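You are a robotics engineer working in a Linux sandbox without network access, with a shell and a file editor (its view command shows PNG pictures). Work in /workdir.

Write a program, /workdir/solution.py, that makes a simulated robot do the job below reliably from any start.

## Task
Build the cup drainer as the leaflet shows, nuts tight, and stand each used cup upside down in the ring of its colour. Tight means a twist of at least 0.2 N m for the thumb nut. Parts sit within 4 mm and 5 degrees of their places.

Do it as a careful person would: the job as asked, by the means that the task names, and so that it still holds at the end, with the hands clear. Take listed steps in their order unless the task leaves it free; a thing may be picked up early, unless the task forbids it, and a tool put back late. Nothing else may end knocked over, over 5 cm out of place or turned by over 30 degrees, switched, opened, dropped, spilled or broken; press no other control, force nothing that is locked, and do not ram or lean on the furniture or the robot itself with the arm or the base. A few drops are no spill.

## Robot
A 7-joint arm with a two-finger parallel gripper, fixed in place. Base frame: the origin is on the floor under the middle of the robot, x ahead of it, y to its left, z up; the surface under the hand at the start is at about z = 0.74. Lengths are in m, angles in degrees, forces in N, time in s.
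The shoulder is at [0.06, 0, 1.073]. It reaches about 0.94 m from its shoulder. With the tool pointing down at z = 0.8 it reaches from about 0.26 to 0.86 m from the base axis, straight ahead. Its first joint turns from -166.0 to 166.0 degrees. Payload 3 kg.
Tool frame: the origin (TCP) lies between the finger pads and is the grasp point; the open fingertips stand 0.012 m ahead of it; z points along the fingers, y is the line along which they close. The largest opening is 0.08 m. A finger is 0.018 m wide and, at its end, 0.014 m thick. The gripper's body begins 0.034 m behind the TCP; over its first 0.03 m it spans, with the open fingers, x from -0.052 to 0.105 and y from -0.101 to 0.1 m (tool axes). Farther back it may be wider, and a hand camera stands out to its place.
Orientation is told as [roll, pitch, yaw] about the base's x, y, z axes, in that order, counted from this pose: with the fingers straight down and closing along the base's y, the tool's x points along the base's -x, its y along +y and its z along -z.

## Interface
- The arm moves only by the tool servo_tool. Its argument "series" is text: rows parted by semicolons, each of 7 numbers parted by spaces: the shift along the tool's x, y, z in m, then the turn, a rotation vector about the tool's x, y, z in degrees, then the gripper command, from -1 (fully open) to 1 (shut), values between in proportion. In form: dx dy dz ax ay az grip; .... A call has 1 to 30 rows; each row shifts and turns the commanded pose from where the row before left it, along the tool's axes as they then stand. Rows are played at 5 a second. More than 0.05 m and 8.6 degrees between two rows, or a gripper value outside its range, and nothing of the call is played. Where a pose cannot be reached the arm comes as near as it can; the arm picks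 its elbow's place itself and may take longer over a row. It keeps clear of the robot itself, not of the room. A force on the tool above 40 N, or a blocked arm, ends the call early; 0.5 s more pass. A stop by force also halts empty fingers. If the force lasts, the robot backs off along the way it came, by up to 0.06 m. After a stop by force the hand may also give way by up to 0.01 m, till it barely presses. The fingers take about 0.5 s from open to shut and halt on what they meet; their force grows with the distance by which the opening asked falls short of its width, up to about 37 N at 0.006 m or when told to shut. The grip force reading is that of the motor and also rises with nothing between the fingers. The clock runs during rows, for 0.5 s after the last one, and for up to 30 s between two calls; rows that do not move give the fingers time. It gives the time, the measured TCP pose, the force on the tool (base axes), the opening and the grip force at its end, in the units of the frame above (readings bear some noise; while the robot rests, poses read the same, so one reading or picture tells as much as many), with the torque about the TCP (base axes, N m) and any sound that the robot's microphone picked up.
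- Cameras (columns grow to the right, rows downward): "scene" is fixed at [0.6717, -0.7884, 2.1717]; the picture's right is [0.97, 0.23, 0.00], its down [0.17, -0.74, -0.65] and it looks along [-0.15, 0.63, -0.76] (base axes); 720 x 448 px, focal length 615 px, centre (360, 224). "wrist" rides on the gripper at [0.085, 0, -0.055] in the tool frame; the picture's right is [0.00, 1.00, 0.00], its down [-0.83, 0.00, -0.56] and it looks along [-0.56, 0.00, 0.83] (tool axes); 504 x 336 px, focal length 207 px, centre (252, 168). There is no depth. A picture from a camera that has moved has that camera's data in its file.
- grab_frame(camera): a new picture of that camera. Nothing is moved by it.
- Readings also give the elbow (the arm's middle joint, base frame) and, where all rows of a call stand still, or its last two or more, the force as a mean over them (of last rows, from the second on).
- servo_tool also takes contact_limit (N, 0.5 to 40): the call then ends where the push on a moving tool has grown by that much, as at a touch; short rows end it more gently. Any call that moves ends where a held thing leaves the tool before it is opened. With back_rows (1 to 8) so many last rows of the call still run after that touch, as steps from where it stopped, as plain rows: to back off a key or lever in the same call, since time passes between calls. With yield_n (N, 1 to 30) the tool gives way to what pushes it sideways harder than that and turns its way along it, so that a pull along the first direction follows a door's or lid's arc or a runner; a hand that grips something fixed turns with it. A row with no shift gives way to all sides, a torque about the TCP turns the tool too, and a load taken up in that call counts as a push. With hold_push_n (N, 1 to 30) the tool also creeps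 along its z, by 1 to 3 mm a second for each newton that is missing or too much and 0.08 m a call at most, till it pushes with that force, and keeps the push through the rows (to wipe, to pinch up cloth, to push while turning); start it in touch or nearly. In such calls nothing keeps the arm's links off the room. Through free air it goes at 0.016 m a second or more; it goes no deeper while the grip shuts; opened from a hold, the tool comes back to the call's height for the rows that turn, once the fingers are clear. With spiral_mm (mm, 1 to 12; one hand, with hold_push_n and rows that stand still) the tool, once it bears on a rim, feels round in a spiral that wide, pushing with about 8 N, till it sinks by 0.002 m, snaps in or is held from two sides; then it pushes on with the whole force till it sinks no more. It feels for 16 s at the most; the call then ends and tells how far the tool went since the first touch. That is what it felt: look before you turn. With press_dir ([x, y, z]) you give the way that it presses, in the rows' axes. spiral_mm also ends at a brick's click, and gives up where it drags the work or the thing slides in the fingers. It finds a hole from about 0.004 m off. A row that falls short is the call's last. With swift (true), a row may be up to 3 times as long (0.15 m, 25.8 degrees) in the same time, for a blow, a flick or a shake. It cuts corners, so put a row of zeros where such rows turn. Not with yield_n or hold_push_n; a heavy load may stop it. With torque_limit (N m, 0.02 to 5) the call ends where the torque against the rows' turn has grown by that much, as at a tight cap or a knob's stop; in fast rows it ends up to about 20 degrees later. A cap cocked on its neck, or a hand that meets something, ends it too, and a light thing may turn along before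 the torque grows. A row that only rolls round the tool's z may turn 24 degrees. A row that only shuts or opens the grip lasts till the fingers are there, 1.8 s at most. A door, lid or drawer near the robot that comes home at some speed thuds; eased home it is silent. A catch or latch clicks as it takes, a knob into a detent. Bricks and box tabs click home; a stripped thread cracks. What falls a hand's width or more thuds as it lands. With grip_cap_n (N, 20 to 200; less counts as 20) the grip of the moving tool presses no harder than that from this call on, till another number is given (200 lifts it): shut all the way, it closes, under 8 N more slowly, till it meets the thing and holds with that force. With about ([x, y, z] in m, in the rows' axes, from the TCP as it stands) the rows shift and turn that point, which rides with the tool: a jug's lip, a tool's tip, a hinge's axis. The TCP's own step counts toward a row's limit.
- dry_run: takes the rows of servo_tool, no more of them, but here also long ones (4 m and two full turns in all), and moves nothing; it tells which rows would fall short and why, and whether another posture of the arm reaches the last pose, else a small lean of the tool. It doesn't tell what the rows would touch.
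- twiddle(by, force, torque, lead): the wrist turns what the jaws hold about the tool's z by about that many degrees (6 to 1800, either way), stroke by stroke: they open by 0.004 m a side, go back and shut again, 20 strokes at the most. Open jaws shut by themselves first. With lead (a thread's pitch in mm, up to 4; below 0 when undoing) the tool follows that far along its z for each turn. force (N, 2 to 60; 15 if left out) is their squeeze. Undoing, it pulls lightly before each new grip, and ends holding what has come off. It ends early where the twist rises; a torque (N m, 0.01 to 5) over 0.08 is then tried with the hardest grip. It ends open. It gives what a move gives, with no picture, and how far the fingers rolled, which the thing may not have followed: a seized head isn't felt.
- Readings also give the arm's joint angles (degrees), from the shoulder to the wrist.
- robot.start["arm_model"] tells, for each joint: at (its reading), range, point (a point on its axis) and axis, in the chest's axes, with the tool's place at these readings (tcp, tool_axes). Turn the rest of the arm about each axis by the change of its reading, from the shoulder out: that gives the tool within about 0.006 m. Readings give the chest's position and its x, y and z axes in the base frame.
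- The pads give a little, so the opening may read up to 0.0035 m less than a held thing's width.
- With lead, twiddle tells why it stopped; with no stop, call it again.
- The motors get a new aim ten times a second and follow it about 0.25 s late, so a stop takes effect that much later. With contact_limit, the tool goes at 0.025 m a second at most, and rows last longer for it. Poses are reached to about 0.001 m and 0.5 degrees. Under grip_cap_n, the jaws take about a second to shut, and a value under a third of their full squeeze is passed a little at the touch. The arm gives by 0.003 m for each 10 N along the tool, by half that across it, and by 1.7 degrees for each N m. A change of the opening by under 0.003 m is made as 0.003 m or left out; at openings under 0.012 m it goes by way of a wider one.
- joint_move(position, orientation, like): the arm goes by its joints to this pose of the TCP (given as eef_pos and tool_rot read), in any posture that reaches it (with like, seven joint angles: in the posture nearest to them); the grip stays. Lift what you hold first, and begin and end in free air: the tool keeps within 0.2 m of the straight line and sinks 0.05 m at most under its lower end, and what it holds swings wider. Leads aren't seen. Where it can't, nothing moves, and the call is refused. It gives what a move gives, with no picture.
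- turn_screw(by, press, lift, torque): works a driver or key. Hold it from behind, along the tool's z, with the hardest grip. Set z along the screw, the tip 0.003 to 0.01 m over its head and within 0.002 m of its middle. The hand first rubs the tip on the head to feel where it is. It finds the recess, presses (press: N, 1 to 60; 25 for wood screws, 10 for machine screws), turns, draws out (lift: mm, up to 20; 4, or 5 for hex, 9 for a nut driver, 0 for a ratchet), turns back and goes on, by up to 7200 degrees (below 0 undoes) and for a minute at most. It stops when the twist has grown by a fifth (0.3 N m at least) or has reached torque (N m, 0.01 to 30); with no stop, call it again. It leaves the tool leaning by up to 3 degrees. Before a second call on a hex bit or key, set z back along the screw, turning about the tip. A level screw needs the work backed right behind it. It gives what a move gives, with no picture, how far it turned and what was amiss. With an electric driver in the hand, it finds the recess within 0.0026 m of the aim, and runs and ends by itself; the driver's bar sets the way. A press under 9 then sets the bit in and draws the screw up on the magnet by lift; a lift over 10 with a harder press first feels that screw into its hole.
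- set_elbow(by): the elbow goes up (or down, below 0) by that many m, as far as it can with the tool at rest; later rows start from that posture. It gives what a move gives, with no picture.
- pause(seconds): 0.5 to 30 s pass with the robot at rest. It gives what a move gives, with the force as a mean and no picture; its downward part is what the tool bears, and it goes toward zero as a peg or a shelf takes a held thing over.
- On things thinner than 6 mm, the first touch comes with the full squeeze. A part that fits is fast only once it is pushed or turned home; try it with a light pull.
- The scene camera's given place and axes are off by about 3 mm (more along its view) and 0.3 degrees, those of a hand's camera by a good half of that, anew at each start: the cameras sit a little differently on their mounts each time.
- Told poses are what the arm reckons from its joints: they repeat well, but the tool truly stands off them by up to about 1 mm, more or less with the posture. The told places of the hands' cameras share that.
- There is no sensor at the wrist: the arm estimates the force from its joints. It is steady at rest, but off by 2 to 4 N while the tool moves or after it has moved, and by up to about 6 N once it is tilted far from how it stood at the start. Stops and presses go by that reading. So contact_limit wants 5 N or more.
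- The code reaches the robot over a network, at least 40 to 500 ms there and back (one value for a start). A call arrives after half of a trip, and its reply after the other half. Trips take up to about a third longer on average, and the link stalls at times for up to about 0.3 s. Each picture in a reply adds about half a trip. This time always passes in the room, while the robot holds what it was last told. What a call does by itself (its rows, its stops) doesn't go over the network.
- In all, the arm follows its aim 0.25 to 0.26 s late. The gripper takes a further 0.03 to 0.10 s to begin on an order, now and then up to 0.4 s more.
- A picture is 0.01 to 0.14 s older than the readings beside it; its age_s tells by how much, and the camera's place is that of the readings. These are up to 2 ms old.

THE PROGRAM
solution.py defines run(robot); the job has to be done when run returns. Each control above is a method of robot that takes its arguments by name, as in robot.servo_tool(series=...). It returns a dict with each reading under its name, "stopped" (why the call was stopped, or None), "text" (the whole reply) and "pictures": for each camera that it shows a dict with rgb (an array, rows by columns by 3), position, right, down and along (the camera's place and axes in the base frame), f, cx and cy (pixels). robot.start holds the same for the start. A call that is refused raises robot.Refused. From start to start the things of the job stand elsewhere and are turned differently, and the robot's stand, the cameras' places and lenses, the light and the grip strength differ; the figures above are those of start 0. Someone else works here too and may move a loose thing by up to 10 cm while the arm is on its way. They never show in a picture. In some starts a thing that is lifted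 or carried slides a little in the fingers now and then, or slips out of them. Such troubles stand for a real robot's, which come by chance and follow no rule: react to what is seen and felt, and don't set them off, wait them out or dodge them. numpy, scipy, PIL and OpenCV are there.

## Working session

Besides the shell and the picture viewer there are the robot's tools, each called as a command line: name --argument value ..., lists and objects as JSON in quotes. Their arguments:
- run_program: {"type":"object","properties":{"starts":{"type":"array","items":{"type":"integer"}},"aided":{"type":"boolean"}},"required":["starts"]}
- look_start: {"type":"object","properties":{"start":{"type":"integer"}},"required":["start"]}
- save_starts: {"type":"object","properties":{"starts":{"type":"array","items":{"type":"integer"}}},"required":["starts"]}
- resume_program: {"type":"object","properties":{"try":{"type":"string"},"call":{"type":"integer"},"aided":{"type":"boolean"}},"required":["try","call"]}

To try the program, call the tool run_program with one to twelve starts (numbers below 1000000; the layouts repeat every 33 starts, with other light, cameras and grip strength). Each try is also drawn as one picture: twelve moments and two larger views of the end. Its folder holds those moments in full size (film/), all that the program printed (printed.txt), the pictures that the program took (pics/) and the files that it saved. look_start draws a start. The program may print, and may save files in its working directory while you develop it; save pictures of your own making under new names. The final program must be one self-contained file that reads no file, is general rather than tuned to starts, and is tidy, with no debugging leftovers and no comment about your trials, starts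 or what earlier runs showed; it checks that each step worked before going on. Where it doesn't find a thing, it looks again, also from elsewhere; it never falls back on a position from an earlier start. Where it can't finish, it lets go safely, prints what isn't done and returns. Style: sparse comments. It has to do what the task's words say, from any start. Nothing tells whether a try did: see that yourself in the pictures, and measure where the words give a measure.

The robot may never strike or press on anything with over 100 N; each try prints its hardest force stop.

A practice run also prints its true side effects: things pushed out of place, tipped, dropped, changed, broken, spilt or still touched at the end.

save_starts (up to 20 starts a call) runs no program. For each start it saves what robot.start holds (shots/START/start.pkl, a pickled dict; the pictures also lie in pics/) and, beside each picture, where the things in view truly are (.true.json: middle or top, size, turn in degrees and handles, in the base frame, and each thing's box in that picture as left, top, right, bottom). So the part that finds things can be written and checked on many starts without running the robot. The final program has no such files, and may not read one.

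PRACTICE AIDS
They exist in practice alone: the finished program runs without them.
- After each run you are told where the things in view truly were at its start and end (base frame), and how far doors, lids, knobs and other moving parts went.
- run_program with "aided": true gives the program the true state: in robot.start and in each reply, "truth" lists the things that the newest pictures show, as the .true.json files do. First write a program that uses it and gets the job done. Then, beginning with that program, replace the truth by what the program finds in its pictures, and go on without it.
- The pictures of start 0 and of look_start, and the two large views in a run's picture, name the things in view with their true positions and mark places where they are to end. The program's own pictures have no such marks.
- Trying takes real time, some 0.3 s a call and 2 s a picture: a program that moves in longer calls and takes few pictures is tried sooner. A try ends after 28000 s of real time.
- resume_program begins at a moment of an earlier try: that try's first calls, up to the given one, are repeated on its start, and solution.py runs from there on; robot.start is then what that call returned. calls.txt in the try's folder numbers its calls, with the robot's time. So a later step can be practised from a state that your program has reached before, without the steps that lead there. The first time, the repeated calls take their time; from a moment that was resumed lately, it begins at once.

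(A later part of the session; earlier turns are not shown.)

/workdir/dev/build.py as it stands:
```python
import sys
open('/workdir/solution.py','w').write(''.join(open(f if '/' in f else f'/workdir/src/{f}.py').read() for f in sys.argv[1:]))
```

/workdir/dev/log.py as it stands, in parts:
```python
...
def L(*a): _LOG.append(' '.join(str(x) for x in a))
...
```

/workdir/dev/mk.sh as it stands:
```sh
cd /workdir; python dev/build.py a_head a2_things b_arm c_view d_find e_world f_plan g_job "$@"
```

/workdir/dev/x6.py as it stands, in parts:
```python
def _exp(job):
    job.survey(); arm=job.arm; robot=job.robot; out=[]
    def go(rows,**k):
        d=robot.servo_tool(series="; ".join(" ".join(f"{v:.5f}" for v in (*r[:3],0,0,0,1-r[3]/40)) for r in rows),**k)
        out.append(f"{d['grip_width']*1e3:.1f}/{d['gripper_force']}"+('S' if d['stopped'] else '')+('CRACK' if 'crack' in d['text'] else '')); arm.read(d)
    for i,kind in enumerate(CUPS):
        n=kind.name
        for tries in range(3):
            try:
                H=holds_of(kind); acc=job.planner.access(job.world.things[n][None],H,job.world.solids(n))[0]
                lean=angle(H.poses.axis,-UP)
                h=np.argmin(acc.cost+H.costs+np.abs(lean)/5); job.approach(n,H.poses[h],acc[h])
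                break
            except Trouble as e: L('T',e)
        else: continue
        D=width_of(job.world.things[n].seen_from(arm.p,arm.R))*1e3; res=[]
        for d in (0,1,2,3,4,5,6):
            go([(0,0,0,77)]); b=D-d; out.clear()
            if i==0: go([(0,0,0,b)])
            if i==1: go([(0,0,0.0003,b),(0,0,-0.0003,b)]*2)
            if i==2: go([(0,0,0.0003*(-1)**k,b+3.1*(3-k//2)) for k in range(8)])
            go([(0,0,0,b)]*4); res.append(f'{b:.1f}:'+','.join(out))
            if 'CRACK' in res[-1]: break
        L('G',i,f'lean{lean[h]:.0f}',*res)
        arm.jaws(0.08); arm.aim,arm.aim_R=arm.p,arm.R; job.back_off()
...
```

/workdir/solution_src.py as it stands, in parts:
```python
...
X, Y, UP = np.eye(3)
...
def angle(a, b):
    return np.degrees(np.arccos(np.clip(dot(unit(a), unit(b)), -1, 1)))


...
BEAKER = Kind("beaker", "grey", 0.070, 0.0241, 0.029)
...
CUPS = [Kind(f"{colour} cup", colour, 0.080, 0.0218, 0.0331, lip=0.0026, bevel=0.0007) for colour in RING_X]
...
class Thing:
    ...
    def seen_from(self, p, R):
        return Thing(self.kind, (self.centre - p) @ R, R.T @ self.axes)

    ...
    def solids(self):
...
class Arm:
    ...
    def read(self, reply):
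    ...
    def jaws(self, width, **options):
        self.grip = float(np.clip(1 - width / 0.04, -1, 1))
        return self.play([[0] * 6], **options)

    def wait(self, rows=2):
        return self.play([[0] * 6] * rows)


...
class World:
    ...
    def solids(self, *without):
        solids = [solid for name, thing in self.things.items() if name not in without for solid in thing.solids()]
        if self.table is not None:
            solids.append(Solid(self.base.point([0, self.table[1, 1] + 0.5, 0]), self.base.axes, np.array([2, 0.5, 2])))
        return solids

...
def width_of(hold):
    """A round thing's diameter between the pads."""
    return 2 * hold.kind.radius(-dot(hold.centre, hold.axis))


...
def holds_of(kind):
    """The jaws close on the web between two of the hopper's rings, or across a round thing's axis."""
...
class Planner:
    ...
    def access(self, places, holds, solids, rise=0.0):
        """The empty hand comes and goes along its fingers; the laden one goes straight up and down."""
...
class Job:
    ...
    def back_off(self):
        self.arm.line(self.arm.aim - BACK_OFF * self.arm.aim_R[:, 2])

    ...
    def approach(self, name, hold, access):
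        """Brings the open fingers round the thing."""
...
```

run_program --starts '[8,1,2]' --aided true

```text
start 8: the program ran to its end; ended at 157 s after 105 calls; force stops 0; side effects: drainer cup orange broken; drainer cup green broken; picture: runs/025_start8/film.png
truly, at the start (base frame, m): catch beaker middle [0.542, 0.308, 0.775], turned 164.0 degrees; drain hopper middle [0.167, 0.349, 0.765], turned -38.0 degrees; spacer tube middle [0.278, 0.361, 0.777], turned 18.0 degrees; spacer tube middle [0.335, 0.105, 0.78], turned 17.0 degrees; used orange cup middle [0.169, 0.683, 0.78], turned 167.0 degrees; used teal cup middle [0.279, 0.615, 0.78], turned 127.0 degrees; used green cup middle [0.021, 0.524, 0.78], turned 40.0 degrees; thumb nut middle [0.463, 0.388, 0.757], turned 147.0 degrees; thumb nut middle [0.369, 0.477, 0.747], turned -82.0 degrees; peg board middle [0.441, 0.335, 0.753], turned -48.0 degrees; red mailer left lid wing middle [0.522, 0.234, 0.741], turned to 0.0 degrees (shut 90.0, open 0.0); drainer leaflet middle [0.494, 0.657, 0.873], turned -52.0 degrees
truly, at the end (base frame, m): catch beaker middle [0.542, 0.308, 0.775], turned 164.0 degrees; drain hopper middle [0.167, 0.349, 0.765], turned -38.0 degrees; spacer tube middle [0.278, 0.361, 0.777], turned 18.0 degrees; spacer tube middle [0.335, 0.105, 0.78], turned 17.0 degrees; used orange cup middle [0.169, 0.683, 0.78], turned 167.0 degrees; used teal cup middle [0.279, 0.614, 0.78], turned 126.0 degrees; used green cup middle [0.021, 0.524, 0.78], turned 39.0 degrees; thumb nut middle [0.463, 0.388, 0.757], turned 147.0 degrees; thumb nut middle [0.369, 0.477, 0.747], turned -82.0 degrees
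truly, parts that move: red mailer left lid wing turns from 90 (shut) to 0 (open) degrees: 0 at the start, 0 to 0 on the way, 0 at the end; red mailer left inner wall turns from 90 (shut) to 0 (open) degrees: -0 at the start, -0 to -0 on the way, -0 at the end; red mailer left back ear turns from 90 (shut) to 0 (open) degrees: 0 at the start, 0 to 0 on the way, 0 at the end; red mailer left wall top turns from 90 (shut) to 0 (open) degrees: -0 at the start, -0 to -0 on the way, -0 at the end; red mailer left outer wall turns from 90 (shut) to 0 (open) degrees: 0 at the start, 0 to 0 on the way, 0 at the end; red mailer lid turns from 90 (shut) to 0 (open) degrees: -0 at the start, -0 to -0 on the way, -0 at the end; red mailer back wall turns from 90 (shut) to 0 (open) degrees: -0 at the start, -0 to -0 on the way, -0 at the end
Not done: beaker, first spacer, second spacer, hopper, first nut, seco x1

start 1: the program ran to its end; ended at 176 s after 119 calls; force stops 0; side effects: drainer cup orange broken; drainer cup teal broken; drainer cup green broken; picture: runs/025_start1/film.png
truly, at the start (base frame, m): catch beaker middle [0.52, 0.509, 0.775], turned 60.0 degrees; drain hopper middle [0.266, 0.437, 0.765], turned -40.0 degrees; spacer tube middle [0.279, 0.301, 0.777], turned -94.0 degrees; spacer tube middle [0.65, 0.467, 0.777], turned -162.0 degrees; used orange cup middle [0.181, 0.72, 0.78], turned 83.0 degrees; used teal cup middle [0.341, 0.664, 0.78], turned -157.0 degrees; used green cup middle [0.086, 0.609, 0.78], turned 46.0 degrees; thumb nut middle [0.413, 0.618, 0.747], turned 30.0 degrees; thumb nut middle [0.612, 0.405, 0.747], turned -155.0 degrees; red mailer left front ear middle [0.517, 0.134, 0.741], turned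 to -0.0 degrees (shut 90.0, open 0.0); red mailer front wall middle [0.593, 0.056, 0.741], turned to 0.0 degrees (shut 90.0, open 0.0); red mailer left wall top middle [0.547, 0.223, 0.741], turned to 0.0 degrees (shut 90.0, open 0.0); red mailer left inner wall middle [0.525, 0.246, 0.741], turned to 0.0 degrees (shut 90.0, open 0.0); red mailer left outer wall middle [0.571, 0.2, 0.741], turned to -0.0 degrees (shut 90.0, open 0.0); red mailer middle [0.654, 0.117, 0.741], turned -45.0 degrees; red mailer left back ear middle [0.636, 0.254, 0.741], turned to 0.0 degrees (shut 90.0, open 0.0)
truly, at the end (base frame, m): catch beaker middle [0.52, 0.509, 0.775], turned 60.0 degrees; drain hopper middle [0.266, 0.437, 0.765], turned -40.0 degrees; spacer tube middle [0.279, 0.301, 0.777], turned -94.0 degrees; spacer tube middle [0.65, 0.467, 0.777], turned -162.0 degrees; used orange cup middle [0.181, 0.72, 0.78], turned 84.0 degrees; used green cup middle [0.139, 0.646, 0.78], turned 45.0 degrees; drainer leaflet middle [0.518, 0.778, 0.873], turned -37.0 degrees
truly, parts that move: red mailer left front ear turns from 90 (shut) to 0 (open) degrees: -0 at the start, -0 to -0 on the way, -0 at the end; red mailer front wall turns from 90 (shut) to 0 (open) degrees: 0 at the start, 0 to 0 on the way, 0 at the end; red mailer left wall top turns from 90 (shut) to 0 (open) degrees: 0 at the start, 0 to 0 on the way, 0 at the end; red mailer left inner wall turns from 90 (shut) to 0 (open) degrees: 0 at the start, 0 to 0 on the way, 0 at the end; red mailer left outer wall turns from 90 (shut) to 0 (open) degrees: -0 at the start, -0 to -0 on the way, -0 at the end; red mailer left back ear turns from 90 (shut) to 0 (open) degrees: 0 at the start, 0 to 0 on the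 way, 0 at the end; red mailer left lid wing turns from 90 (shut) to 0 (open) degrees: 0 at the start, 0 to 0 on the way, 0 at the end; red mailer back wall turns from 90 (shut) to 0 (open) degrees: -0 at the start, -0 to -0 on the way, -0 at the end
Not done: beaker, first spacer, second spacer, hopper, first nut, seco x1

start 2: the program ran to its end; ended at 194 s after 104 calls; force stops 0; side effects: drainer cup green broken; picture: runs/025_start2/film.png
truly, at the start (base frame, m): catch beaker middle [0.497, 0.123, 0.775], turned 58.0 degrees; drain hopper middle [0.32, 0.284, 0.765], turned -37.0 degrees; spacer tube middle [0.455, 0.477, 0.777], turned 84.0 degrees; spacer tube middle [0.719, 0.367, 0.777], turned -172.0 degrees; used orange cup middle [0.365, 0.561, 0.78], turned 35.0 degrees; used teal cup middle [0.235, 0.57, 0.78], turned -56.0 degrees; used green cup middle [0.142, 0.459, 0.78], turned 127.0 degrees; thumb nut middle [0.727, 0.239, 0.747], turned 65.0 degrees; thumb nut middle [0.573, 0.414, 0.747], turned -164.0 degrees
truly, at the end (base frame, m): catch beaker middle [0.497, 0.123, 0.775], turned 58.0 degrees; drain hopper middle [0.32, 0.284, 0.765], turned -37.0 degrees; spacer tube middle [0.455, 0.477, 0.777], turned 84.0 degrees; spacer tube middle [0.719, 0.367, 0.777], turned -172.0 degrees; used orange cup middle [0.366, 0.561, 0.78], turned 36.0 degrees; used teal cup middle [0.235, 0.57, 0.78], turned -57.0 degrees; used green cup middle [0.142, 0.458, 0.78], turned 127.0 degrees; thumb nut middle [0.727, 0.239, 0.747], turned 65.0 degrees; thumb nut middle [0.573, 0.414, 0.747], turned -164.0 degrees
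truly, parts that move: red mailer left inner wall turns from 90 (shut) to 0 (open) degrees: 0 at the start, 0 to 0 on the way, 0 at the end; red mailer left wall top turns from 90 (shut) to 0 (open) degrees: 0 at the start, 0 to 0 on the way, 0 at the end; red mailer left outer wall turns from 90 (shut) to 0 (open) degrees: -0 at the start, -0 to -0 on the way, -0 at the end; red mailer left back ear turns from 90 (shut) to 0 (open) degrees: 0 at the start, 0 to 0 on the way, 0 at the end; red mailer left front ear turns from 90 (shut) to 0 (open) degrees: -0 at the start, -0 to -0 on the way, -0 at the end; red mailer left lid wing turns from 90 (shut) to 0 (open) degrees: 0 at the start, 0 to 0 on the way, 0 at the end
Not done: beaker, first spacer, second spacer, hopper, first nut, seco x1
```

```bash
cd /workdir; grep -h "^G" runs/025_start8/log.txt runs/025_start1/log.txt runs/025_start2/log.txt
```

```text
G 0 lean0 62.1:62.6/2.8,62.6/2.8 61.1:61.9/5.1,61.9/5.6 60.1:60.5/15.3,59.5/37.5S 59.1:59.2/1.4,59.2/1.6 58.1:57.1/4.8S,58.5/0.1 57.1:56.1/4.9,56.1/5.0 56.1:56.1/5.6S,56.1/5.4
G 1 lean0 62.2:62.2/0.9,62.2/0.9 61.2:60.9/0.0,60.9/0.1 60.2:59.8/0.1,59.8/0.0 59.2:59.2/0.8,59.2/1.1 58.2:57.5/5.2S,57.5/5.4 57.2:57.5/5.7,57.5/5.6 56.2:57.5/6.4,57.5/6.1
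G 2 lean0 62.1:62.2/1.0,62.2/1.4 61.1:60.5/0.0S,60.5/0.0 60.1:59.8/0.9,59.8/1.0 59.1:59.2/1.4,59.2/1.7 58.1:57.8/0.1SCRACK,57.8/0.2
G 0 lean0 62.0:61.6/5.2S,61.6/4.7 61.0:61.7/4.7,61.7/4.3 60.0:59.9/0.0S,60.2/1.2 59.0:58.5/0.8S,59.5/2.1 58.0:58.3/5.0,58.3/5.2 57.0:54.0/24.3SCRACK,57.0/1.2
G 1 lean0 61.9:60.8/4.5,60.8/4.7 60.9:60.6/5.3S,60.6/4.7 59.9:59.5/1.3S,59.7/0.2 58.9:58.9/1.4,58.9/0.6 57.9:57.2/5.2S,57.2/5.1 56.9:57.0/5.0S,57.0/5.6 55.9:51.9/19.9SCRACK,56.0/0.0
G 2 lean0 62.0:61.6/4.9S,61.6/5.4 61.0:61.0/1.1S,61.4/0.1 60.0:60.4/0.9,60.4/0.8 59.0:59.3/0.0CRACK,59.3/0.0
G 0 lean0 62.2:62.4/0.2,62.4/1.0 61.2:58.2/15.1S,61.8/1.0 60.2:61.1/2.9,61.1/3.5 59.2:60.6/4.5,60.6/4.6 58.2:60.0/7.0,60.0/7.1 57.2:59.5/8.9,59.5/8.5 56.2:58.9/11.2,58.9/11.6
G 1 lean0 62.1:62.7/1.8,62.7/0.9 61.1:62.1/3.6,62.1/2.8 60.1:61.4/4.6,61.4/4.7 59.1:61.0/6.9,61.0/6.5 58.1:60.5/8.3,60.5/8.7 57.1:60.0/10.8,59.8/10.3 56.1:59.2/11.5,59.2/11.3
G 2 lean0 62.0:58.9/14.5S,62.1/0.1 61.0:57.9/14.9S,61.1/0.0 60.0:57.3/15.1S,60.5/0.6 59.0:56.5/16.1S,56.2/14.9CRACK
```

```bash
cd /workdir; python - <<'E'
s=open('dev/x6.py').read()
a=s.index("        for d in (0,1"); b=s.index("        L('G'")
s=s[:a]+'''        for k in range(16):
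            go([(0,0,0,78)]); b=D+1.1-(10.5,13,15)[i]*(1/kp+1/3.1); out.clear()
            if k%2==0: go([(0,0,0,b)])
            else: go([(0,0,0.0003,b),(0,0,-0.0003,b)]*2)
            go([(0,0,0,b)]*4); res.append(','.join(out) if k<2 or any(c in ''.join(out) for c in 'SC') else ','.join(o.split('/')[1] for o in out))
            if 'CRACK' in res[-1]: break
        res.insert(0,f'kp{kp:.1f} ask{b:.1f}')
'''+s[b:]
s=s.replace("    for i,kind in enumerate(CUPS):","""    H=holds_of(BEAKER); acc=job.planner.access(job.world.things['beaker'][None],H,job.world.solids('beaker'))[0]; h=np.argmin(acc.cost+H.costs)
    for tries in range(3):
        try: job.approach('beaker',H.poses[h],acc[h]); break
        except Trouble as e: acc=job.planner.access(job.world.things['beaker'][None],H,job.world.solids('beaker'))[0]; h=np.argmin(acc.cost+H.costs)
    arm.jaws(0); arm.wait(); kp=arm.squeeze/6; arm.jaws(0.08); job.back_off()
    for i,kind in enumerate(CUPS):""")
open('dev/x7.py','w').write(s)
E
sh dev/mk.sh dev/log.py dev/x7.py
```

```text
(no output)
```

run_program --starts '[8,1,16]' --aided true

```text
start 8: the program ran to its end; ended at 215 s after 151 calls; force stops 0; side effects: drainer cup orange broken; drainer cup teal broken; drainer cup green broken; picture: runs/026_start8/film.png
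truly, at the start (base frame, m): catch beaker middle [0.542, 0.308, 0.775], turned 164.0 degrees; drain hopper middle [0.167, 0.349, 0.765], turned -38.0 degrees; spacer tube middle [0.278, 0.361, 0.777], turned 18.0 degrees; spacer tube middle [0.335, 0.105, 0.78], turned 17.0 degrees; used orange cup middle [0.169, 0.683, 0.78], turned 167.0 degrees; used teal cup middle [0.279, 0.615, 0.78], turned 127.0 degrees; used green cup middle [0.021, 0.524, 0.78], turned 40.0 degrees; thumb nut middle [0.463, 0.388, 0.757], turned 147.0 degrees; thumb nut middle [0.369, 0.477, 0.747], turned -82.0 degrees; peg board middle [0.441, 0.335, 0.753], turned -48.0 degrees; red mailer left lid wing middle [0.522, 0.234, 0.741], turned to 0.0 degrees (shut 90.0, open 0.0); drainer leaflet middle [0.494, 0.657, 0.873], turned -52.0 degrees
truly, at the end (base frame, m): catch beaker middle [0.608, 0.383, 0.775], turned 165.0 degrees; drain hopper middle [0.167, 0.349, 0.765], turned -38.0 degrees; spacer tube middle [0.278, 0.361, 0.777], turned 18.0 degrees; spacer tube middle [0.335, 0.105, 0.78], turned 17.0 degrees; used orange cup middle [0.169, 0.683, 0.78], turned 167.0 degrees; used teal cup middle [0.279, 0.615, 0.78], turned 127.0 degrees; used green cup middle [0.021, 0.524, 0.78], turned 38.0 degrees; thumb nut middle [0.463, 0.388, 0.757], turned 147.0 degrees; thumb nut middle [0.369, 0.477, 0.747], turned -82.0 degrees
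truly, parts that move: red mailer left lid wing turns from 90 (shut) to 0 (open) degrees: 0 at the start, 0 to 0 on the way, 0 at the end; red mailer left inner wall turns from 90 (shut) to 0 (open) degrees: -0 at the start, -0 to -0 on the way, -0 at the end; red mailer left back ear turns from 90 (shut) to 0 (open) degrees: 0 at the start, 0 to 0 on the way, 0 at the end; red mailer left wall top turns from 90 (shut) to 0 (open) degrees: -0 at the start, -0 to -0 on the way, -0 at the end; red mailer left outer wall turns from 90 (shut) to 0 (open) degrees: 0 at the start, 0 to 0 on the way, 0 at the end; red mailer lid turns from 90 (shut) to 0 (open) degrees: -0 at the start, -0 to -0 on the way, -0 at the end; red mailer back wall turns from 90 (shut) to 0 (open) degrees: -0 at the start, -0 to -0 on the way, -0 at the end; red mailer tuck flap turns from 90 (shut) to 0 (open) degrees: -0 at the start, -0 to -0 on the way, -0 at the end
Not done: beaker, first spacer, second spacer, hopper, first nut, seco x1

start 1: the program ran to its end; ended at 254 s after 177 calls; force stops 0; side effects: drainer cup teal broken; picture: runs/026_start1/film.png
truly, at the start (base frame, m): catch beaker middle [0.52, 0.509, 0.775], turned 60.0 degrees; drain hopper middle [0.266, 0.437, 0.765], turned -40.0 degrees; spacer tube middle [0.279, 0.301, 0.777], turned -94.0 degrees; spacer tube middle [0.65, 0.467, 0.777], turned -162.0 degrees; used orange cup middle [0.181, 0.72, 0.78], turned 83.0 degrees; used teal cup middle [0.341, 0.664, 0.78], turned -157.0 degrees; used green cup middle [0.086, 0.609, 0.78], turned 46.0 degrees; thumb nut middle [0.413, 0.618, 0.747], turned 30.0 degrees; thumb nut middle [0.612, 0.405, 0.747], turned -155.0 degrees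; red mailer left front ear middle [0.517, 0.134, 0.741], turned to -0.0 degrees (shut 90.0, open 0.0); red mailer front wall middle [0.593, 0.056, 0.741], turned to 0.0 degrees (shut 90.0, open 0.0); red mailer left wall top middle [0.547, 0.223, 0.741], turned to 0.0 degrees (shut 90.0, open 0.0); red mailer left inner wall middle [0.525, 0.246, 0.741], turned to 0.0 degrees (shut 90.0, open 0.0); red mailer left outer wall middle [0.571, 0.2, 0.741], turned to -0.0 degrees (shut 90.0, open 0.0); red mailer middle [0.654, 0.117, 0.741], turned -45.0 degrees; red mailer left back ear middle [0.636, 0.254, 0.741], turned to 0.0 degrees (shut 90.0, open 0.0)
truly, at the end (base frame, m): catch beaker middle [0.519, 0.509, 0.775], turned 60.0 degrees; drain hopper middle [0.266, 0.437, 0.765], turned -40.0 degrees; spacer tube middle [0.279, 0.301, 0.777], turned -94.0 degrees; spacer tube middle [0.65, 0.467, 0.777], turned -162.0 degrees; used orange cup middle [0.18, 0.72, 0.78], turned 85.0 degrees; used green cup middle [0.086, 0.61, 0.78], turned 46.0 degrees; thumb nut middle [0.612, 0.405, 0.747], turned -155.0 degrees
truly, parts that move: red mailer left front ear turns from 90 (shut) to 0 (open) degrees: -0 at the start, -0 to -0 on the way, -0 at the end; red mailer front wall turns from 90 (shut) to 0 (open) degrees: 0 at the start, 0 to 0 on the way, 0 at the end; red mailer left wall top turns from 90 (shut) to 0 (open) degrees: 0 at the start, 0 to 0 on the way, 0 at the end; red mailer left inner wall turns from 90 (shut) to 0 (open) degrees: 0 at the start, 0 to 0 on the way, 0 at the end; red mailer left outer wall turns from 90 (shut) to 0 (open) degrees: -0 at the start, -0 to -0 on the way, -0 at the end; red mailer left back ear turns from 90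 (shut) to 0 (open) degrees: 0 at the start, 0 to 0 on the way, 0 at the end; red mailer left lid wing turns from 90 (shut) to 0 (open) degrees: 0 at the start, 0 to 0 on the way, 0 at the end; red mailer back wall turns from 90 (shut) to 0 (open) degrees: -0 at the start, -0 to -0 on the way, -0 at the end
Not done: beaker, first spacer, second spacer, hopper, first nut, seco x1

start 16: the program ran to its end; ended at 283 s after 207 calls; force stops 0; side effects: none; picture: runs/026_start16/film.png
truly, at the start (base frame, m): catch beaker middle [0.541, -0.179, 0.775], turned -170.0 degrees; drain hopper middle [0.548, 0.104, 0.765], turned -91.0 degrees; spacer tube middle [0.665, -0.141, 0.787], turned 17.0 degrees; spacer tube middle [0.605, -0.109, 0.777], turned -156.0 degrees; used orange cup middle [0.815, 0.182, 0.78], turned -138.0 degrees; used teal cup middle [0.758, 0.3, 0.78], turned 73.0 degrees; used green cup middle [0.541, 0.35, 0.78], turned -49.0 degrees; thumb nut middle [0.616, -0.161, 0.747], turned -167.0 degrees; thumb nut middle [0.705, -0.099, 0.75], turned -179.0 degrees
truly, at the end (base frame, m): catch beaker middle [0.541, -0.179, 0.775], turned -170.0 degrees; drain hopper middle [0.548, 0.104, 0.765], turned -91.0 degrees; spacer tube middle [0.665, -0.141, 0.787], turned 17.0 degrees; spacer tube middle [0.605, -0.109, 0.777], turned -156.0 degrees; used orange cup middle [0.816, 0.182, 0.78], turned -139.0 degrees; used teal cup middle [0.757, 0.3, 0.78], turned 74.0 degrees; used green cup middle [0.541, 0.35, 0.78], turned -49.0 degrees; thumb nut middle [0.616, -0.161, 0.747], turned -167.0 degrees; thumb nut middle [0.705, -0.099, 0.75], turned -179.0 degrees
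truly, parts that move: red mailer left inner wall turns from 90 (shut) to 0 (open) degrees: 0 at the start, 0 to 0 on the way, 0 at the end; red mailer left wall top turns from 90 (shut) to 0 (open) degrees: 0 at the start, 0 to 0 on the way, 0 at the end; red mailer left outer wall turns from 90 (shut) to 0 (open) degrees: -0 at the start, -0 to -0 on the way, -0 at the end; red mailer left back ear turns from 90 (shut) to 0 (open) degrees: 0 at the start, 0 to 0 on the way, 0 at the end; red mailer left front ear turns from 90 (shut) to 0 (open) degrees: -0 at the start, -0 to -0 on the way, -0 at the end; red mailer left lid wing turns from 90 (shut) to 0 (open) degrees: 0 at the start, 0 to 0 on the way, 0 at the end; red mailer back wall turns from 90 (shut) to 0 (open) degrees: -0 at the start, -0 to -0 on the way, -0 at the end; red mailer front wall turns from 90 (shut) to 0 (open) degrees: 0 at the start, 0 to 0 on the way, 0 at the end
Not done: beaker, first spacer, second spacer, hopper, first nut, seco x1
```

```bash
cd /workdir; grep -h "^G" runs/026_start8/log.txt runs/026_start1/log.txt runs/026_start16/log.txt
```

```text
G 0 lean0 kp7.0 ask58.4 59.8/11.4,59.5/11.5 59.5/10.7,59.5/10.9 10.8,10.8 11.8,11.5 11.4,11.3 10.0,9.8 10.3,9.8 10.2,10.3 11.2,11.7 10.9,11.4 11.2,10.6 57.5/4.5SCRACK,58.5/0.6
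G 1 lean0 kp7.0 ask57.1 56.8/0.1SCRACK,56.8/0.1
G 2 lean0 kp7.0 ask56.0 57.1/10.7,57.1/10.3 57.1/11.3,57.1/11.2 10.3,9.9 10.8,10.9 11.0,10.7 10.4,10.4 10.4,9.8 9.8,10.2 11.3,10.9 55.8/0.5SCRACK,56.1/1.0
G 0 lean0 kp6.1 ask57.9 59.5/13.1,59.5/12.5 59.5/13.4,59.5/13.6 13.5,13.1 12.7,12.7 12.8,12.6 12.1,11.7 12.4,12.9 12.1,12.3 9.8,11.4 11.0,10.5 12.7,12.1 10.4,11.1 10.8,10.8 11.7,11.7 10.4,10.7 10.1,9.9
G 1 lean0 kp6.1 ask56.8 58.0/10.6,58.0/9.6 58.0/9.5,58.0/9.7 7.9,8.6 9.3,9.3 6.9,9.3 55.5/3.7SCRACK,56.4/0.0
G 2 lean0 kp6.1 ask55.9 57.8/11.0,57.8/11.3 57.8/10.6,57.8/10.1 10.7,10.8 10.5,10.3 14.4,10.0 10.6,10.4 10.5,10.2 10.5,10.2 10.9,11.3 10.6,11.1 12.0,11.9 10.3,10.2 11.8,12.0 10.2,9.8 10.4,9.8 9.4,9.9
G 0 lean0 kp7.5 ask58.3 60.0/13.0,60.0/12.6 60.0/10.1,60.0/9.9 10.3,10.0 9.4,9.5 8.9,9.5 11.5,11.0 10.0,10.1 9.5,9.8 11.4,11.8 10.4,9.8 8.7,9.2 9.0,9.4 8.9,9.6 8.9,9.7 8.5,9.1 11.3,11.3
G 1 lean0 kp7.5 ask57.3 59.2/10.0,59.2/10.2 59.2/11.3,59.2/11.6 11.8,11.6 10.5,10.3 11.3,11.0 10.5,10.3 11.6,11.4 9.7,10.3 11.7,11.2 10.5,10.9 11.1,11.7 9.4,9.8 11.2,11.8 10.3,10.0 11.6,11.9 10.0,9.9
G 2 lean0 kp7.5 ask56.3 58.8/12.6,58.8/13.1 58.4/14.7,58.4/14.0 12.9,12.2 14.8,14.9 14.7,15.0 15.5,15.5 13.0,13.1 13.8,13.6 12.0,11.9 14.9,14.9 12.6,12.8 15.4,15.1 12.8,12.1 14.8,14.5 15.3,15.6 12.6,13.3
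```

```bash
cd /workdir; python - <<'E'
s=open('dev/x7.py').read()
a=s.index("    arm.jaws(0); arm.wait(); kp=")
s=s[:a]+'''    arm.jaws(0); arm.wait(); kp=arm.squeeze/6; W=arm.width*1e3; L('G beaker',W,kp)
    def go(rows,**k):
        t=arm.reply['time_s']
        d=robot.servo_tool(series="; ".join(" ".join(f"{v:.5f}" for v in (*r[:3],0,0,0,1-r[3]/40)) for r in rows),**k)
        out.append(f"{d['grip_width']*1e3:.1f}/{d['gripper_force']:.0f}"+('S' if d['stopped'] else '')+('CRACK' if 'crack' in d['text'] else '')); arm.read(d)
    for mode in (0,1):
      res=[]
      for g in (-0.5,0,0.5,1,1.5,2,2.5,3,4):
        go([(0,0,0,W+14)]); out.clear(); b=W-g
        go([(0,0,0.0002*mode,b)]); go([(0,0,-0.0002*mode,b)]); go([(0,0,0,b)]*4); res.append(f'{g}:'+','.join(out))
      L('G',mode,*res)
    arm.jaws(0.08); job.back_off()
    for i,kind in enumerate(CUPS[:2]):
        n=kind.name
        for tries in range(3):
            try:
                H=holds_of(kind); acc=job.planner.access(job.world.things[n][None],H,job.world.solids(n))[0]
                lean=angle(H.poses.axis,-UP)
                h=np.argmin(acc.cost+H.costs+np.abs(lean)/5); job.approach(n,H.poses[h],acc[h])
                break
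            except Trouble as e: L('T',e)
        else: continue
        D=width_of(job.world.things[n].seen_from(arm.p,arm.R))*1e3; res=[]
        for k in range(14):
            go([(0,0,0,78)],grip_cap_n=20); b=D+1.1-(10.5,6)[i]*(1/kp+1/3.1); out.clear()
            go([(0,0,0,b)])
            go([(0,0,0,b)]*4); res.append(','.join(out))
            if 'CRACK' in res[-1]: break
        L('G cap',f'ask{b:.1f}',*res)
        arm.jaws(0.08); arm.aim,arm.aim_R=arm.p,arm.R; job.back_off()
Job.build=_exp
'''
open('dev/x8.py','w').write(s)
E
sh dev/mk.sh dev/log.py dev/x8.py
```

```text
(no output)
```

run_program --starts '[8,2]' --aided true

```text
start 8: the program ran to its end; ended at 224 s after 170 calls; force stops 0; side effects: drainer cup teal broken; picture: runs/027_start8/film.png
truly, at the start (base frame, m): catch beaker middle [0.542, 0.308, 0.775], turned 164.0 degrees; drain hopper middle [0.167, 0.349, 0.765], turned -38.0 degrees; spacer tube middle [0.278, 0.361, 0.777], turned 18.0 degrees; spacer tube middle [0.335, 0.105, 0.78], turned 17.0 degrees; used orange cup middle [0.169, 0.683, 0.78], turned 167.0 degrees; used teal cup middle [0.279, 0.615, 0.78], turned 127.0 degrees; used green cup middle [0.021, 0.524, 0.78], turned 40.0 degrees; thumb nut middle [0.463, 0.388, 0.757], turned 147.0 degrees; thumb nut middle [0.369, 0.477, 0.747], turned -82.0 degrees; peg board middle [0.441, 0.335, 0.753], turned -48.0 degrees; red mailer left lid wing middle [0.522, 0.234, 0.741], turned to 0.0 degrees (shut 90.0, open 0.0); drainer leaflet middle [0.494, 0.657, 0.873], turned -52.0 degrees
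truly, at the end (base frame, m): catch beaker middle [0.543, 0.307, 0.775], turned 163.0 degrees; drain hopper middle [0.167, 0.349, 0.765], turned -38.0 degrees; spacer tube middle [0.278, 0.361, 0.777], turned 18.0 degrees; spacer tube middle [0.335, 0.105, 0.78], turned 17.0 degrees; used orange cup middle [0.168, 0.683, 0.78], turned 167.0 degrees; used teal cup middle [0.279, 0.615, 0.78], turned 126.0 degrees; used green cup middle [0.021, 0.524, 0.78], turned 40.0 degrees; thumb nut middle [0.463, 0.388, 0.757], turned 147.0 degrees; thumb nut middle [0.369, 0.477, 0.747], turned -82.0 degrees; drainer leaflet middle [0.494, 0.657, 0.873], turned -52.0 degrees; peg board middle [0.441, 0.335, 0.753], turned -48.0 degrees
truly, parts that move: red mailer left lid wing turns from 90 (shut) to 0 (open) degrees: 0 at the start, 0 to 0 on the way, 0 at the end; red mailer left inner wall turns from 90 (shut) to 0 (open) degrees: -0 at the start, -0 to -0 on the way, -0 at the end; red mailer left back ear turns from 90 (shut) to 0 (open) degrees: 0 at the start, 0 to 0 on the way, 0 at the end; red mailer left wall top turns from 90 (shut) to 0 (open) degrees: -0 at the start, -0 to -0 on the way, -0 at the end; red mailer left outer wall turns from 90 (shut) to 0 (open) degrees: 0 at the start, 0 to 0 on the way, 0 at the end; red mailer lid turns from 90 (shut) to 0 (open) degrees: -0 at the start, -0 to -0 on the way, -0 at the end; red mailer back wall turns from 90 (shut) to 0 (open) degrees: -0 at the start, -0 to -0 on the way, -0 at the end; red mailer tuck flap turns from 90 (shut) to 0 (open) degrees: -0 at the start, -0 to -0 on the way, -0 at the end
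Not done: beaker, first spacer, second spacer, hopper, first nut, seco x1

start 2: the program ran to its end; ended at 421 s after 230 calls; force stops 0; side effects: none; picture: runs/027_start2/film.png
truly, at the start (base frame, m): catch beaker middle [0.497, 0.123, 0.775], turned 58.0 degrees; drain hopper middle [0.32, 0.284, 0.765], turned -37.0 degrees; spacer tube middle [0.455, 0.477, 0.777], turned 84.0 degrees; spacer tube middle [0.719, 0.367, 0.777], turned -172.0 degrees; used orange cup middle [0.365, 0.561, 0.78], turned 35.0 degrees; used teal cup middle [0.235, 0.57, 0.78], turned -56.0 degrees; used green cup middle [0.142, 0.459, 0.78], turned 127.0 degrees; thumb nut middle [0.727, 0.239, 0.747], turned 65.0 degrees; thumb nut middle [0.573, 0.414, 0.747], turned -164.0 degrees
truly, at the end (base frame, m): catch beaker middle [0.497, 0.123, 0.775], turned 58.0 degrees; drain hopper middle [0.32, 0.284, 0.765], turned -37.0 degrees; spacer tube middle [0.455, 0.477, 0.777], turned 84.0 degrees; spacer tube middle [0.719, 0.367, 0.777], turned -172.0 degrees; used orange cup middle [0.366, 0.561, 0.78], turned 36.0 degrees; used teal cup middle [0.196, 0.53, 0.78], turned -57.0 degrees; used green cup middle [0.142, 0.459, 0.78], turned 127.0 degrees; thumb nut middle [0.727, 0.239, 0.747], turned 65.0 degrees; thumb nut middle [0.573, 0.414, 0.747], turned -164.0 degrees; drainer leaflet middle [0.589, 0.633, 0.873], turned -47.0 degrees
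truly, parts that move: red mailer left inner wall turns from 90 (shut) to 0 (open) degrees: 0 at the start, 0 to 0 on the way, 0 at the end; red mailer left wall top turns from 90 (shut) to 0 (open) degrees: 0 at the start, 0 to 0 on the way, 0 at the end; red mailer left outer wall turns from 90 (shut) to 0 (open) degrees: -0 at the start, -0 to -0 on the way, -0 at the end; red mailer left back ear turns from 90 (shut) to 0 (open) degrees: 0 at the start, 0 to 0 on the way, 0 at the end; red mailer left front ear turns from 90 (shut) to 0 (open) degrees: -0 at the start, -0 to -0 on the way, -0 at the end; red mailer left lid wing turns from 90 (shut) to 0 (open) degrees: 0 at the start, 0 to 0 on the way, 0 at the end; red mailer front wall turns from 90 (shut) to 0 (open) degrees: 0 at the start, 0 to 0 on the way, 0 at the end
Not done: beaker, first spacer, second spacer, hopper, first nut, seco x1
```

```bash
cd /workdir; grep -h "^G" runs/027_start8/log.txt runs/027_start2/log.txt
```

```text
G beaker 55.800000000000004 7.0
G 0 -0.5:56.4/0,56.4/0,56.4/0 0:55.8/40S,55.8/40,55.8/40 0.5:56.1/16,56.1/17,56.1/17 1:56.1/16,56.1/17,56.1/16 1.5:56.1/17,56.1/17,56.1/17 2:56.1/17,56.1/16,56.1/17 2.5:55.8/21,55.8/21,55.8/20 3:55.8/24,55.8/24,55.8/25 4:55.8/26,55.8/25,55.8/26
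G 1 -0.5:56.4/2,56.4/3,56.4/2 0:56.4/4,56.4/4,56.4/4 0.5:56.1/17,56.1/16,56.1/17 1:56.1/16,56.1/17,56.1/17 1.5:56.1/17,56.1/17,56.1/17 2:56.1/18,56.1/17,56.1/16 2.5:55.8/20,55.8/21,55.8/20 3:55.8/24,55.8/24,55.8/25 4:55.8/29,55.8/29,55.8/29
G cap ask58.2 59.8/17,59.8/13 59.8/13,59.8/13 59.8/14,59.8/14 60.2/14,59.8/13 59.8/12,59.8/13 59.8/13,59.8/14 59.8/13,59.8/13 59.8/13,59.8/14 59.8/13,59.8/13 59.8/13,59.8/13 59.8/14,59.8/13 59.8/14,59.8/13 59.8/13,59.8/13 59.8/13,59.8/13
G cap ask60.4 60.9/5,60.9/5 55.1/17SCRACK,60.2/0
G beaker 56.300000000000004 3.766666666666667
G 0 -0.5:56.8/1,56.8/1,56.8/1 0:56.3/22S,56.3/22,56.3/22 0.5:56.3/19,56.3/19,56.3/19 1:56.8/3,56.8/2,56.8/3 1.5:56.6/4,56.6/4,56.6/4 2:56.6/4,56.6/4,56.6/4 2.5:56.6/6,56.6/6,56.6/7 3:56.6/6,56.6/6,56.6/7 4:56.3/21,56.3/22,56.3/21
G 1 -0.5:56.8/1,56.8/1,56.8/2 0:56.3/22S,56.3/22,56.3/22 0.5:56.3/19,56.3/18,56.3/19 1:56.8/3,56.8/3,56.8/3 1.5:56.6/4,56.6/5,56.6/4 2:56.6/4,56.6/4,56.6/5 2.5:56.6/6,56.6/7,56.6/6 3:56.6/7,56.6/6,56.6/7 4:56.3/21,56.3/22,56.3/21
G cap ask57.1 59.4/9,59.4/9 59.2/10,59.2/10 59.4/10,59.4/9 59.5/9,59.5/10 59.4/9,59.4/9 59.4/9,59.4/9 59.4/9,59.4/9 59.4/8,59.4/10 59.5/10,59.5/9 59.4/9,59.4/9 59.2/10,59.2/10 59.4/9,59.4/10 59.5/9,59.5/9 59.4/9,59.4/9
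G cap ask59.7 60.5/5,60.5/5 61.0/5,60.8/4 60.8/4,60.8/4 60.2/2S,60.6/3 60.5/4,60.5/4 69.6/0S,57.1/16S 59.2/4,59.2/3 59.8/2,59.8/2 60.0/0,60.2/1 60.2/0,60.2/1 60.2/1,60.2/1 59.0/4,59.0/4 60.0/0,60.0/0 59.8/1,59.8/1
```

```bash
cd /workdir; for s in 2 13 15 16 22 1 8; do awk -v s=$s '/ take /{t=$0; sub(/.* take /,"",t); sub(/side.*/,"",t); j=""} /  jaws/{j=j sprintf(" %s/%.1f/%s",$2,$3*1000,$4)} /  hold/{if(j!=""){h=$0; sub(/.*\[/,"[",h); sub(/side.* w /," ",h); sub(/\(.*/,"",h); print s, t, j, "=>", h; j=""}}' runs/023_start$s/log.txt; done | sed 's/  */ /g; s/\[ /[/g' | sort -t'n' -k2,2n | awk '!/lean-?1[0-9][0-9]/ || NR%3==0' | cut -c1-150
```

```text
1 [0. 0. 25.] lean-180.0 45.8/47.1/10.7 => [0.6 0. 25.3] lean179.1 0.0471 10.5 
13 [0. 0. 25.] lean-180.0 46.1/48.2/9.6 => [-3.2 -0.4 25.4] lean179.2 0.0482 9.8 
15 [0. 0. 25.] lean-180.0 45.9/48.8/9.8 => [0.6 0. 24.8] lean-179.9 0.0488 10.2 
16 [0. 0. 25.] lean-180.0 45.7/47.8/11.2 => [-0.3 -0. 25.3] lean-179.8 0.0478 11.5 
2 [0. 0. 25.] lean-180.0 45.9/49.0/11.6 => [0.1 -0.8 24. ] lean-179.2 0.049 12.1 
22 [0. 0. 25.] lean-180.0 45.7/47.8/9.5 => [-0.4 -0. 25.7] lean180.0 0.0478 10.1 
8 [0. 0. 25.] lean-180.0 45.7/46.6/9.9 => [-0.3 0. 25.5] lean-180.0 0.0466 10.3 
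1 [19.2 0. 16.1] lean-130.0 45.9/47.7/11.6 => [18.8 0. 16.4] lean-131.1 0.0477 11.2 
13 [19.2 0. 16.1] lean-130.0 45.8/48.7/10.7 => [18.7 -0.1 17.6] lean-132.2 0.0487 10.2 
15 [19.2 0. 16.1] lean-130.0 45.9/48.4/12.6 => [19.1 -0. 15.8] lean-130.0 0.0484 11.9 
16 [19.2 0. 16.1] lean-130.0 45.8/47.4/10.4 => [19.4 0.1 16.9] lean-133.9 0.0474 10.4 
2 [19.2 0. 16.1] lean-130.0 45.9/48.5/11.4 => [19.2 -0. 15.7] lean-129.8 0.0485 12.2 
22 [19.2 0. 16.1] lean-130.0 45.8/47.4/7.6 44.4/46.7/12.4 => [19.7 -0.5 16.6] lean-133.0 0.0467 11.9 
8 [19.2 0. 16.1] lean-130.0 45.7/46.6/5.0 43.6/45.2/11.9 => [18. 1.1 18.3] lean-131.8 0.0452 12.1 
13 [-21.7 0. 21.5] lean-60.0 61.4/61.4/4.5 59.2/61.0/6.6 57.5/62.4/17.0 => [-22.6 0.5 21.5] lean-59.0 0.0624 16.1 
16 [0. 0. 25.] lean-0.0 60.0/61.2/5.3 58.2/60.2/9.4 57.2/58.8/14.2 => [0.5 0. 25.3] lean0.1 0.0588 13.2 
22 [0. 0. 25.] lean-0.0 59.9/60.5/5.6 57.9/59.8/9.7 => [0.8 0. 24.7] lean0.2 0.0598 9.3 
1 [8.6 0. 23.5] lean20.0 60.3/57.4/4.2 57.8/58.3/2.9 55.3/56.4/9.8 => [8.4 0. 24.9] lean20.1 0.0564 9.5 
13 [8.6 0. 23.5] lean20.0 60.2/61.7/5.1 58.1/60.7/8.9 => [8.8 -0. 24.2] lean20.1 0.0607 8.7 
15 [8.6 0. 23.5] lean20.0 59.9/61.6/5.5 57.9/60.4/9.9 => [8.8 -0. 23.4] lean20.0 0.0604 9.6 
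15 [12.5 0. 21.7] lean30.0 60.2/61.2/4.4 57.8/60.0/9.1 => [13. -0. 22.1] lean30.0 0.06 9.1 
15 [12.5 0. 21.7] lean30.0 60.2/61.2/4.6 57.8/60.4/7.3 56.4/59.6/10.8 => [13.8 0. 21.7] lean30.1 0.0596 10.3 
16 [12.5 0. 21.7] lean30.0 60.2/61.6/7.7 58.7/60.6/11.3 => [12.1 -0. 23.4] lean30.1 0.0606 11.6 
2 [12.5 0. 21.7] lean30.0 59.8/61.3/6.4 58.0/60.5/9.7 => [12.4 -0. 21. ] lean29.8 0.0605 9.9 
2 [12.5 0. 21.7] lean30.0 59.9/61.3/5.6 58.2/60.6/9.4 => [12.5 0. 21.5] lean29.9 0.0606 9.1 
8 [12.5 0. 21.7] lean30.0 59.9/59.8/3.4 57.4/57.8/2.1 54.9/54.4/2.0 52.4/52.4/5.9 => [13.4 -0.1 21.5] lean29.1 0.0524 6.0 
8 [12.5 0. 21.7] lean30.0 60.0/60.5/10.2 57.5/58.1/3.6 55.1/56.8/8.5 => [12.7 0. 21.6] lean30.1 0.0564 10.9 
1 [16.1 0. 24.2] lean40.0 61.2/61.0/34.1 59.3/55.5/21.5 56.8/58.0/5.1 54.6/56.6/11.4 => [16. -0. 25.] lean40.0 0.0564 11.1 
1 [16.1 0. 24.2] lean40.0 67.1/66.3/1.8 61.1/63.1/14.5 => [15.9 0. 24.5] lean39.9 0.0631 13.9 
1 [16.1 0. 24.2] lean40.0 67.2/67.3/4.0 61.2/63.5/13.7 => [17.2 0. 23.8] lean39.9 0.0635 13.7 
13 [16.1 0. 24.2] lean40.0 67.1/68.6/4.7 61.1/64.6/15.1 => [16.3 -0. 24. ] lean40.0 0.0648 15.2 
16 [16.1 0. 24.2] lean40.0 67.0/67.6/3.9 61.0/63.0/12.3 => [16.7 -0. 23.5] lean39.9 0.063 11.7 
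16 [16.1 0. 24.2] lean40.0 67.0/67.8/3.8 61.0/62.8/11.5 => [16.4 -1.3 24.5] lean41.1 0.0628 10.3 
2 [16.1 0. 24.2] lean40.0 67.2/68.5/5.0 61.2/63.8/11.9 => [16.9 0. 24. ] lean40.0 0.0638 11.8 
22 [16.1 0. 24.2] lean40.0 67.0/67.7/3.2 61.0/63.1/11.6 => [16.2 -0. 23.8] lean40.0 0.0631 11.0 
22 [16.1 0. 24.2] lean40.0 67.0/67.8/2.9 61.0/63.1/10.8 => [16. 0. 24.2] lean39.9 0.0631 10.9 
22 [16.1 0. 24.2] lean40.0 67.1/68.5/4.5 61.1/64.1/14.5 => [16. -0. 24.5] lean40.0 0.0641 14.8 
8 [16.1 0. 24.2] lean40.0 67.4/68.0/4.7 61.4/63.6/14.0 => [17. 0. 25.] lean39.9 0.0636 14.0 
8 [0. 0. 5.] lean80.0 53.1/53.7/8.4 50.6/51.7/14.7 => [0.1 0. 5. ] lean80.8 0.0524 11.2 
```

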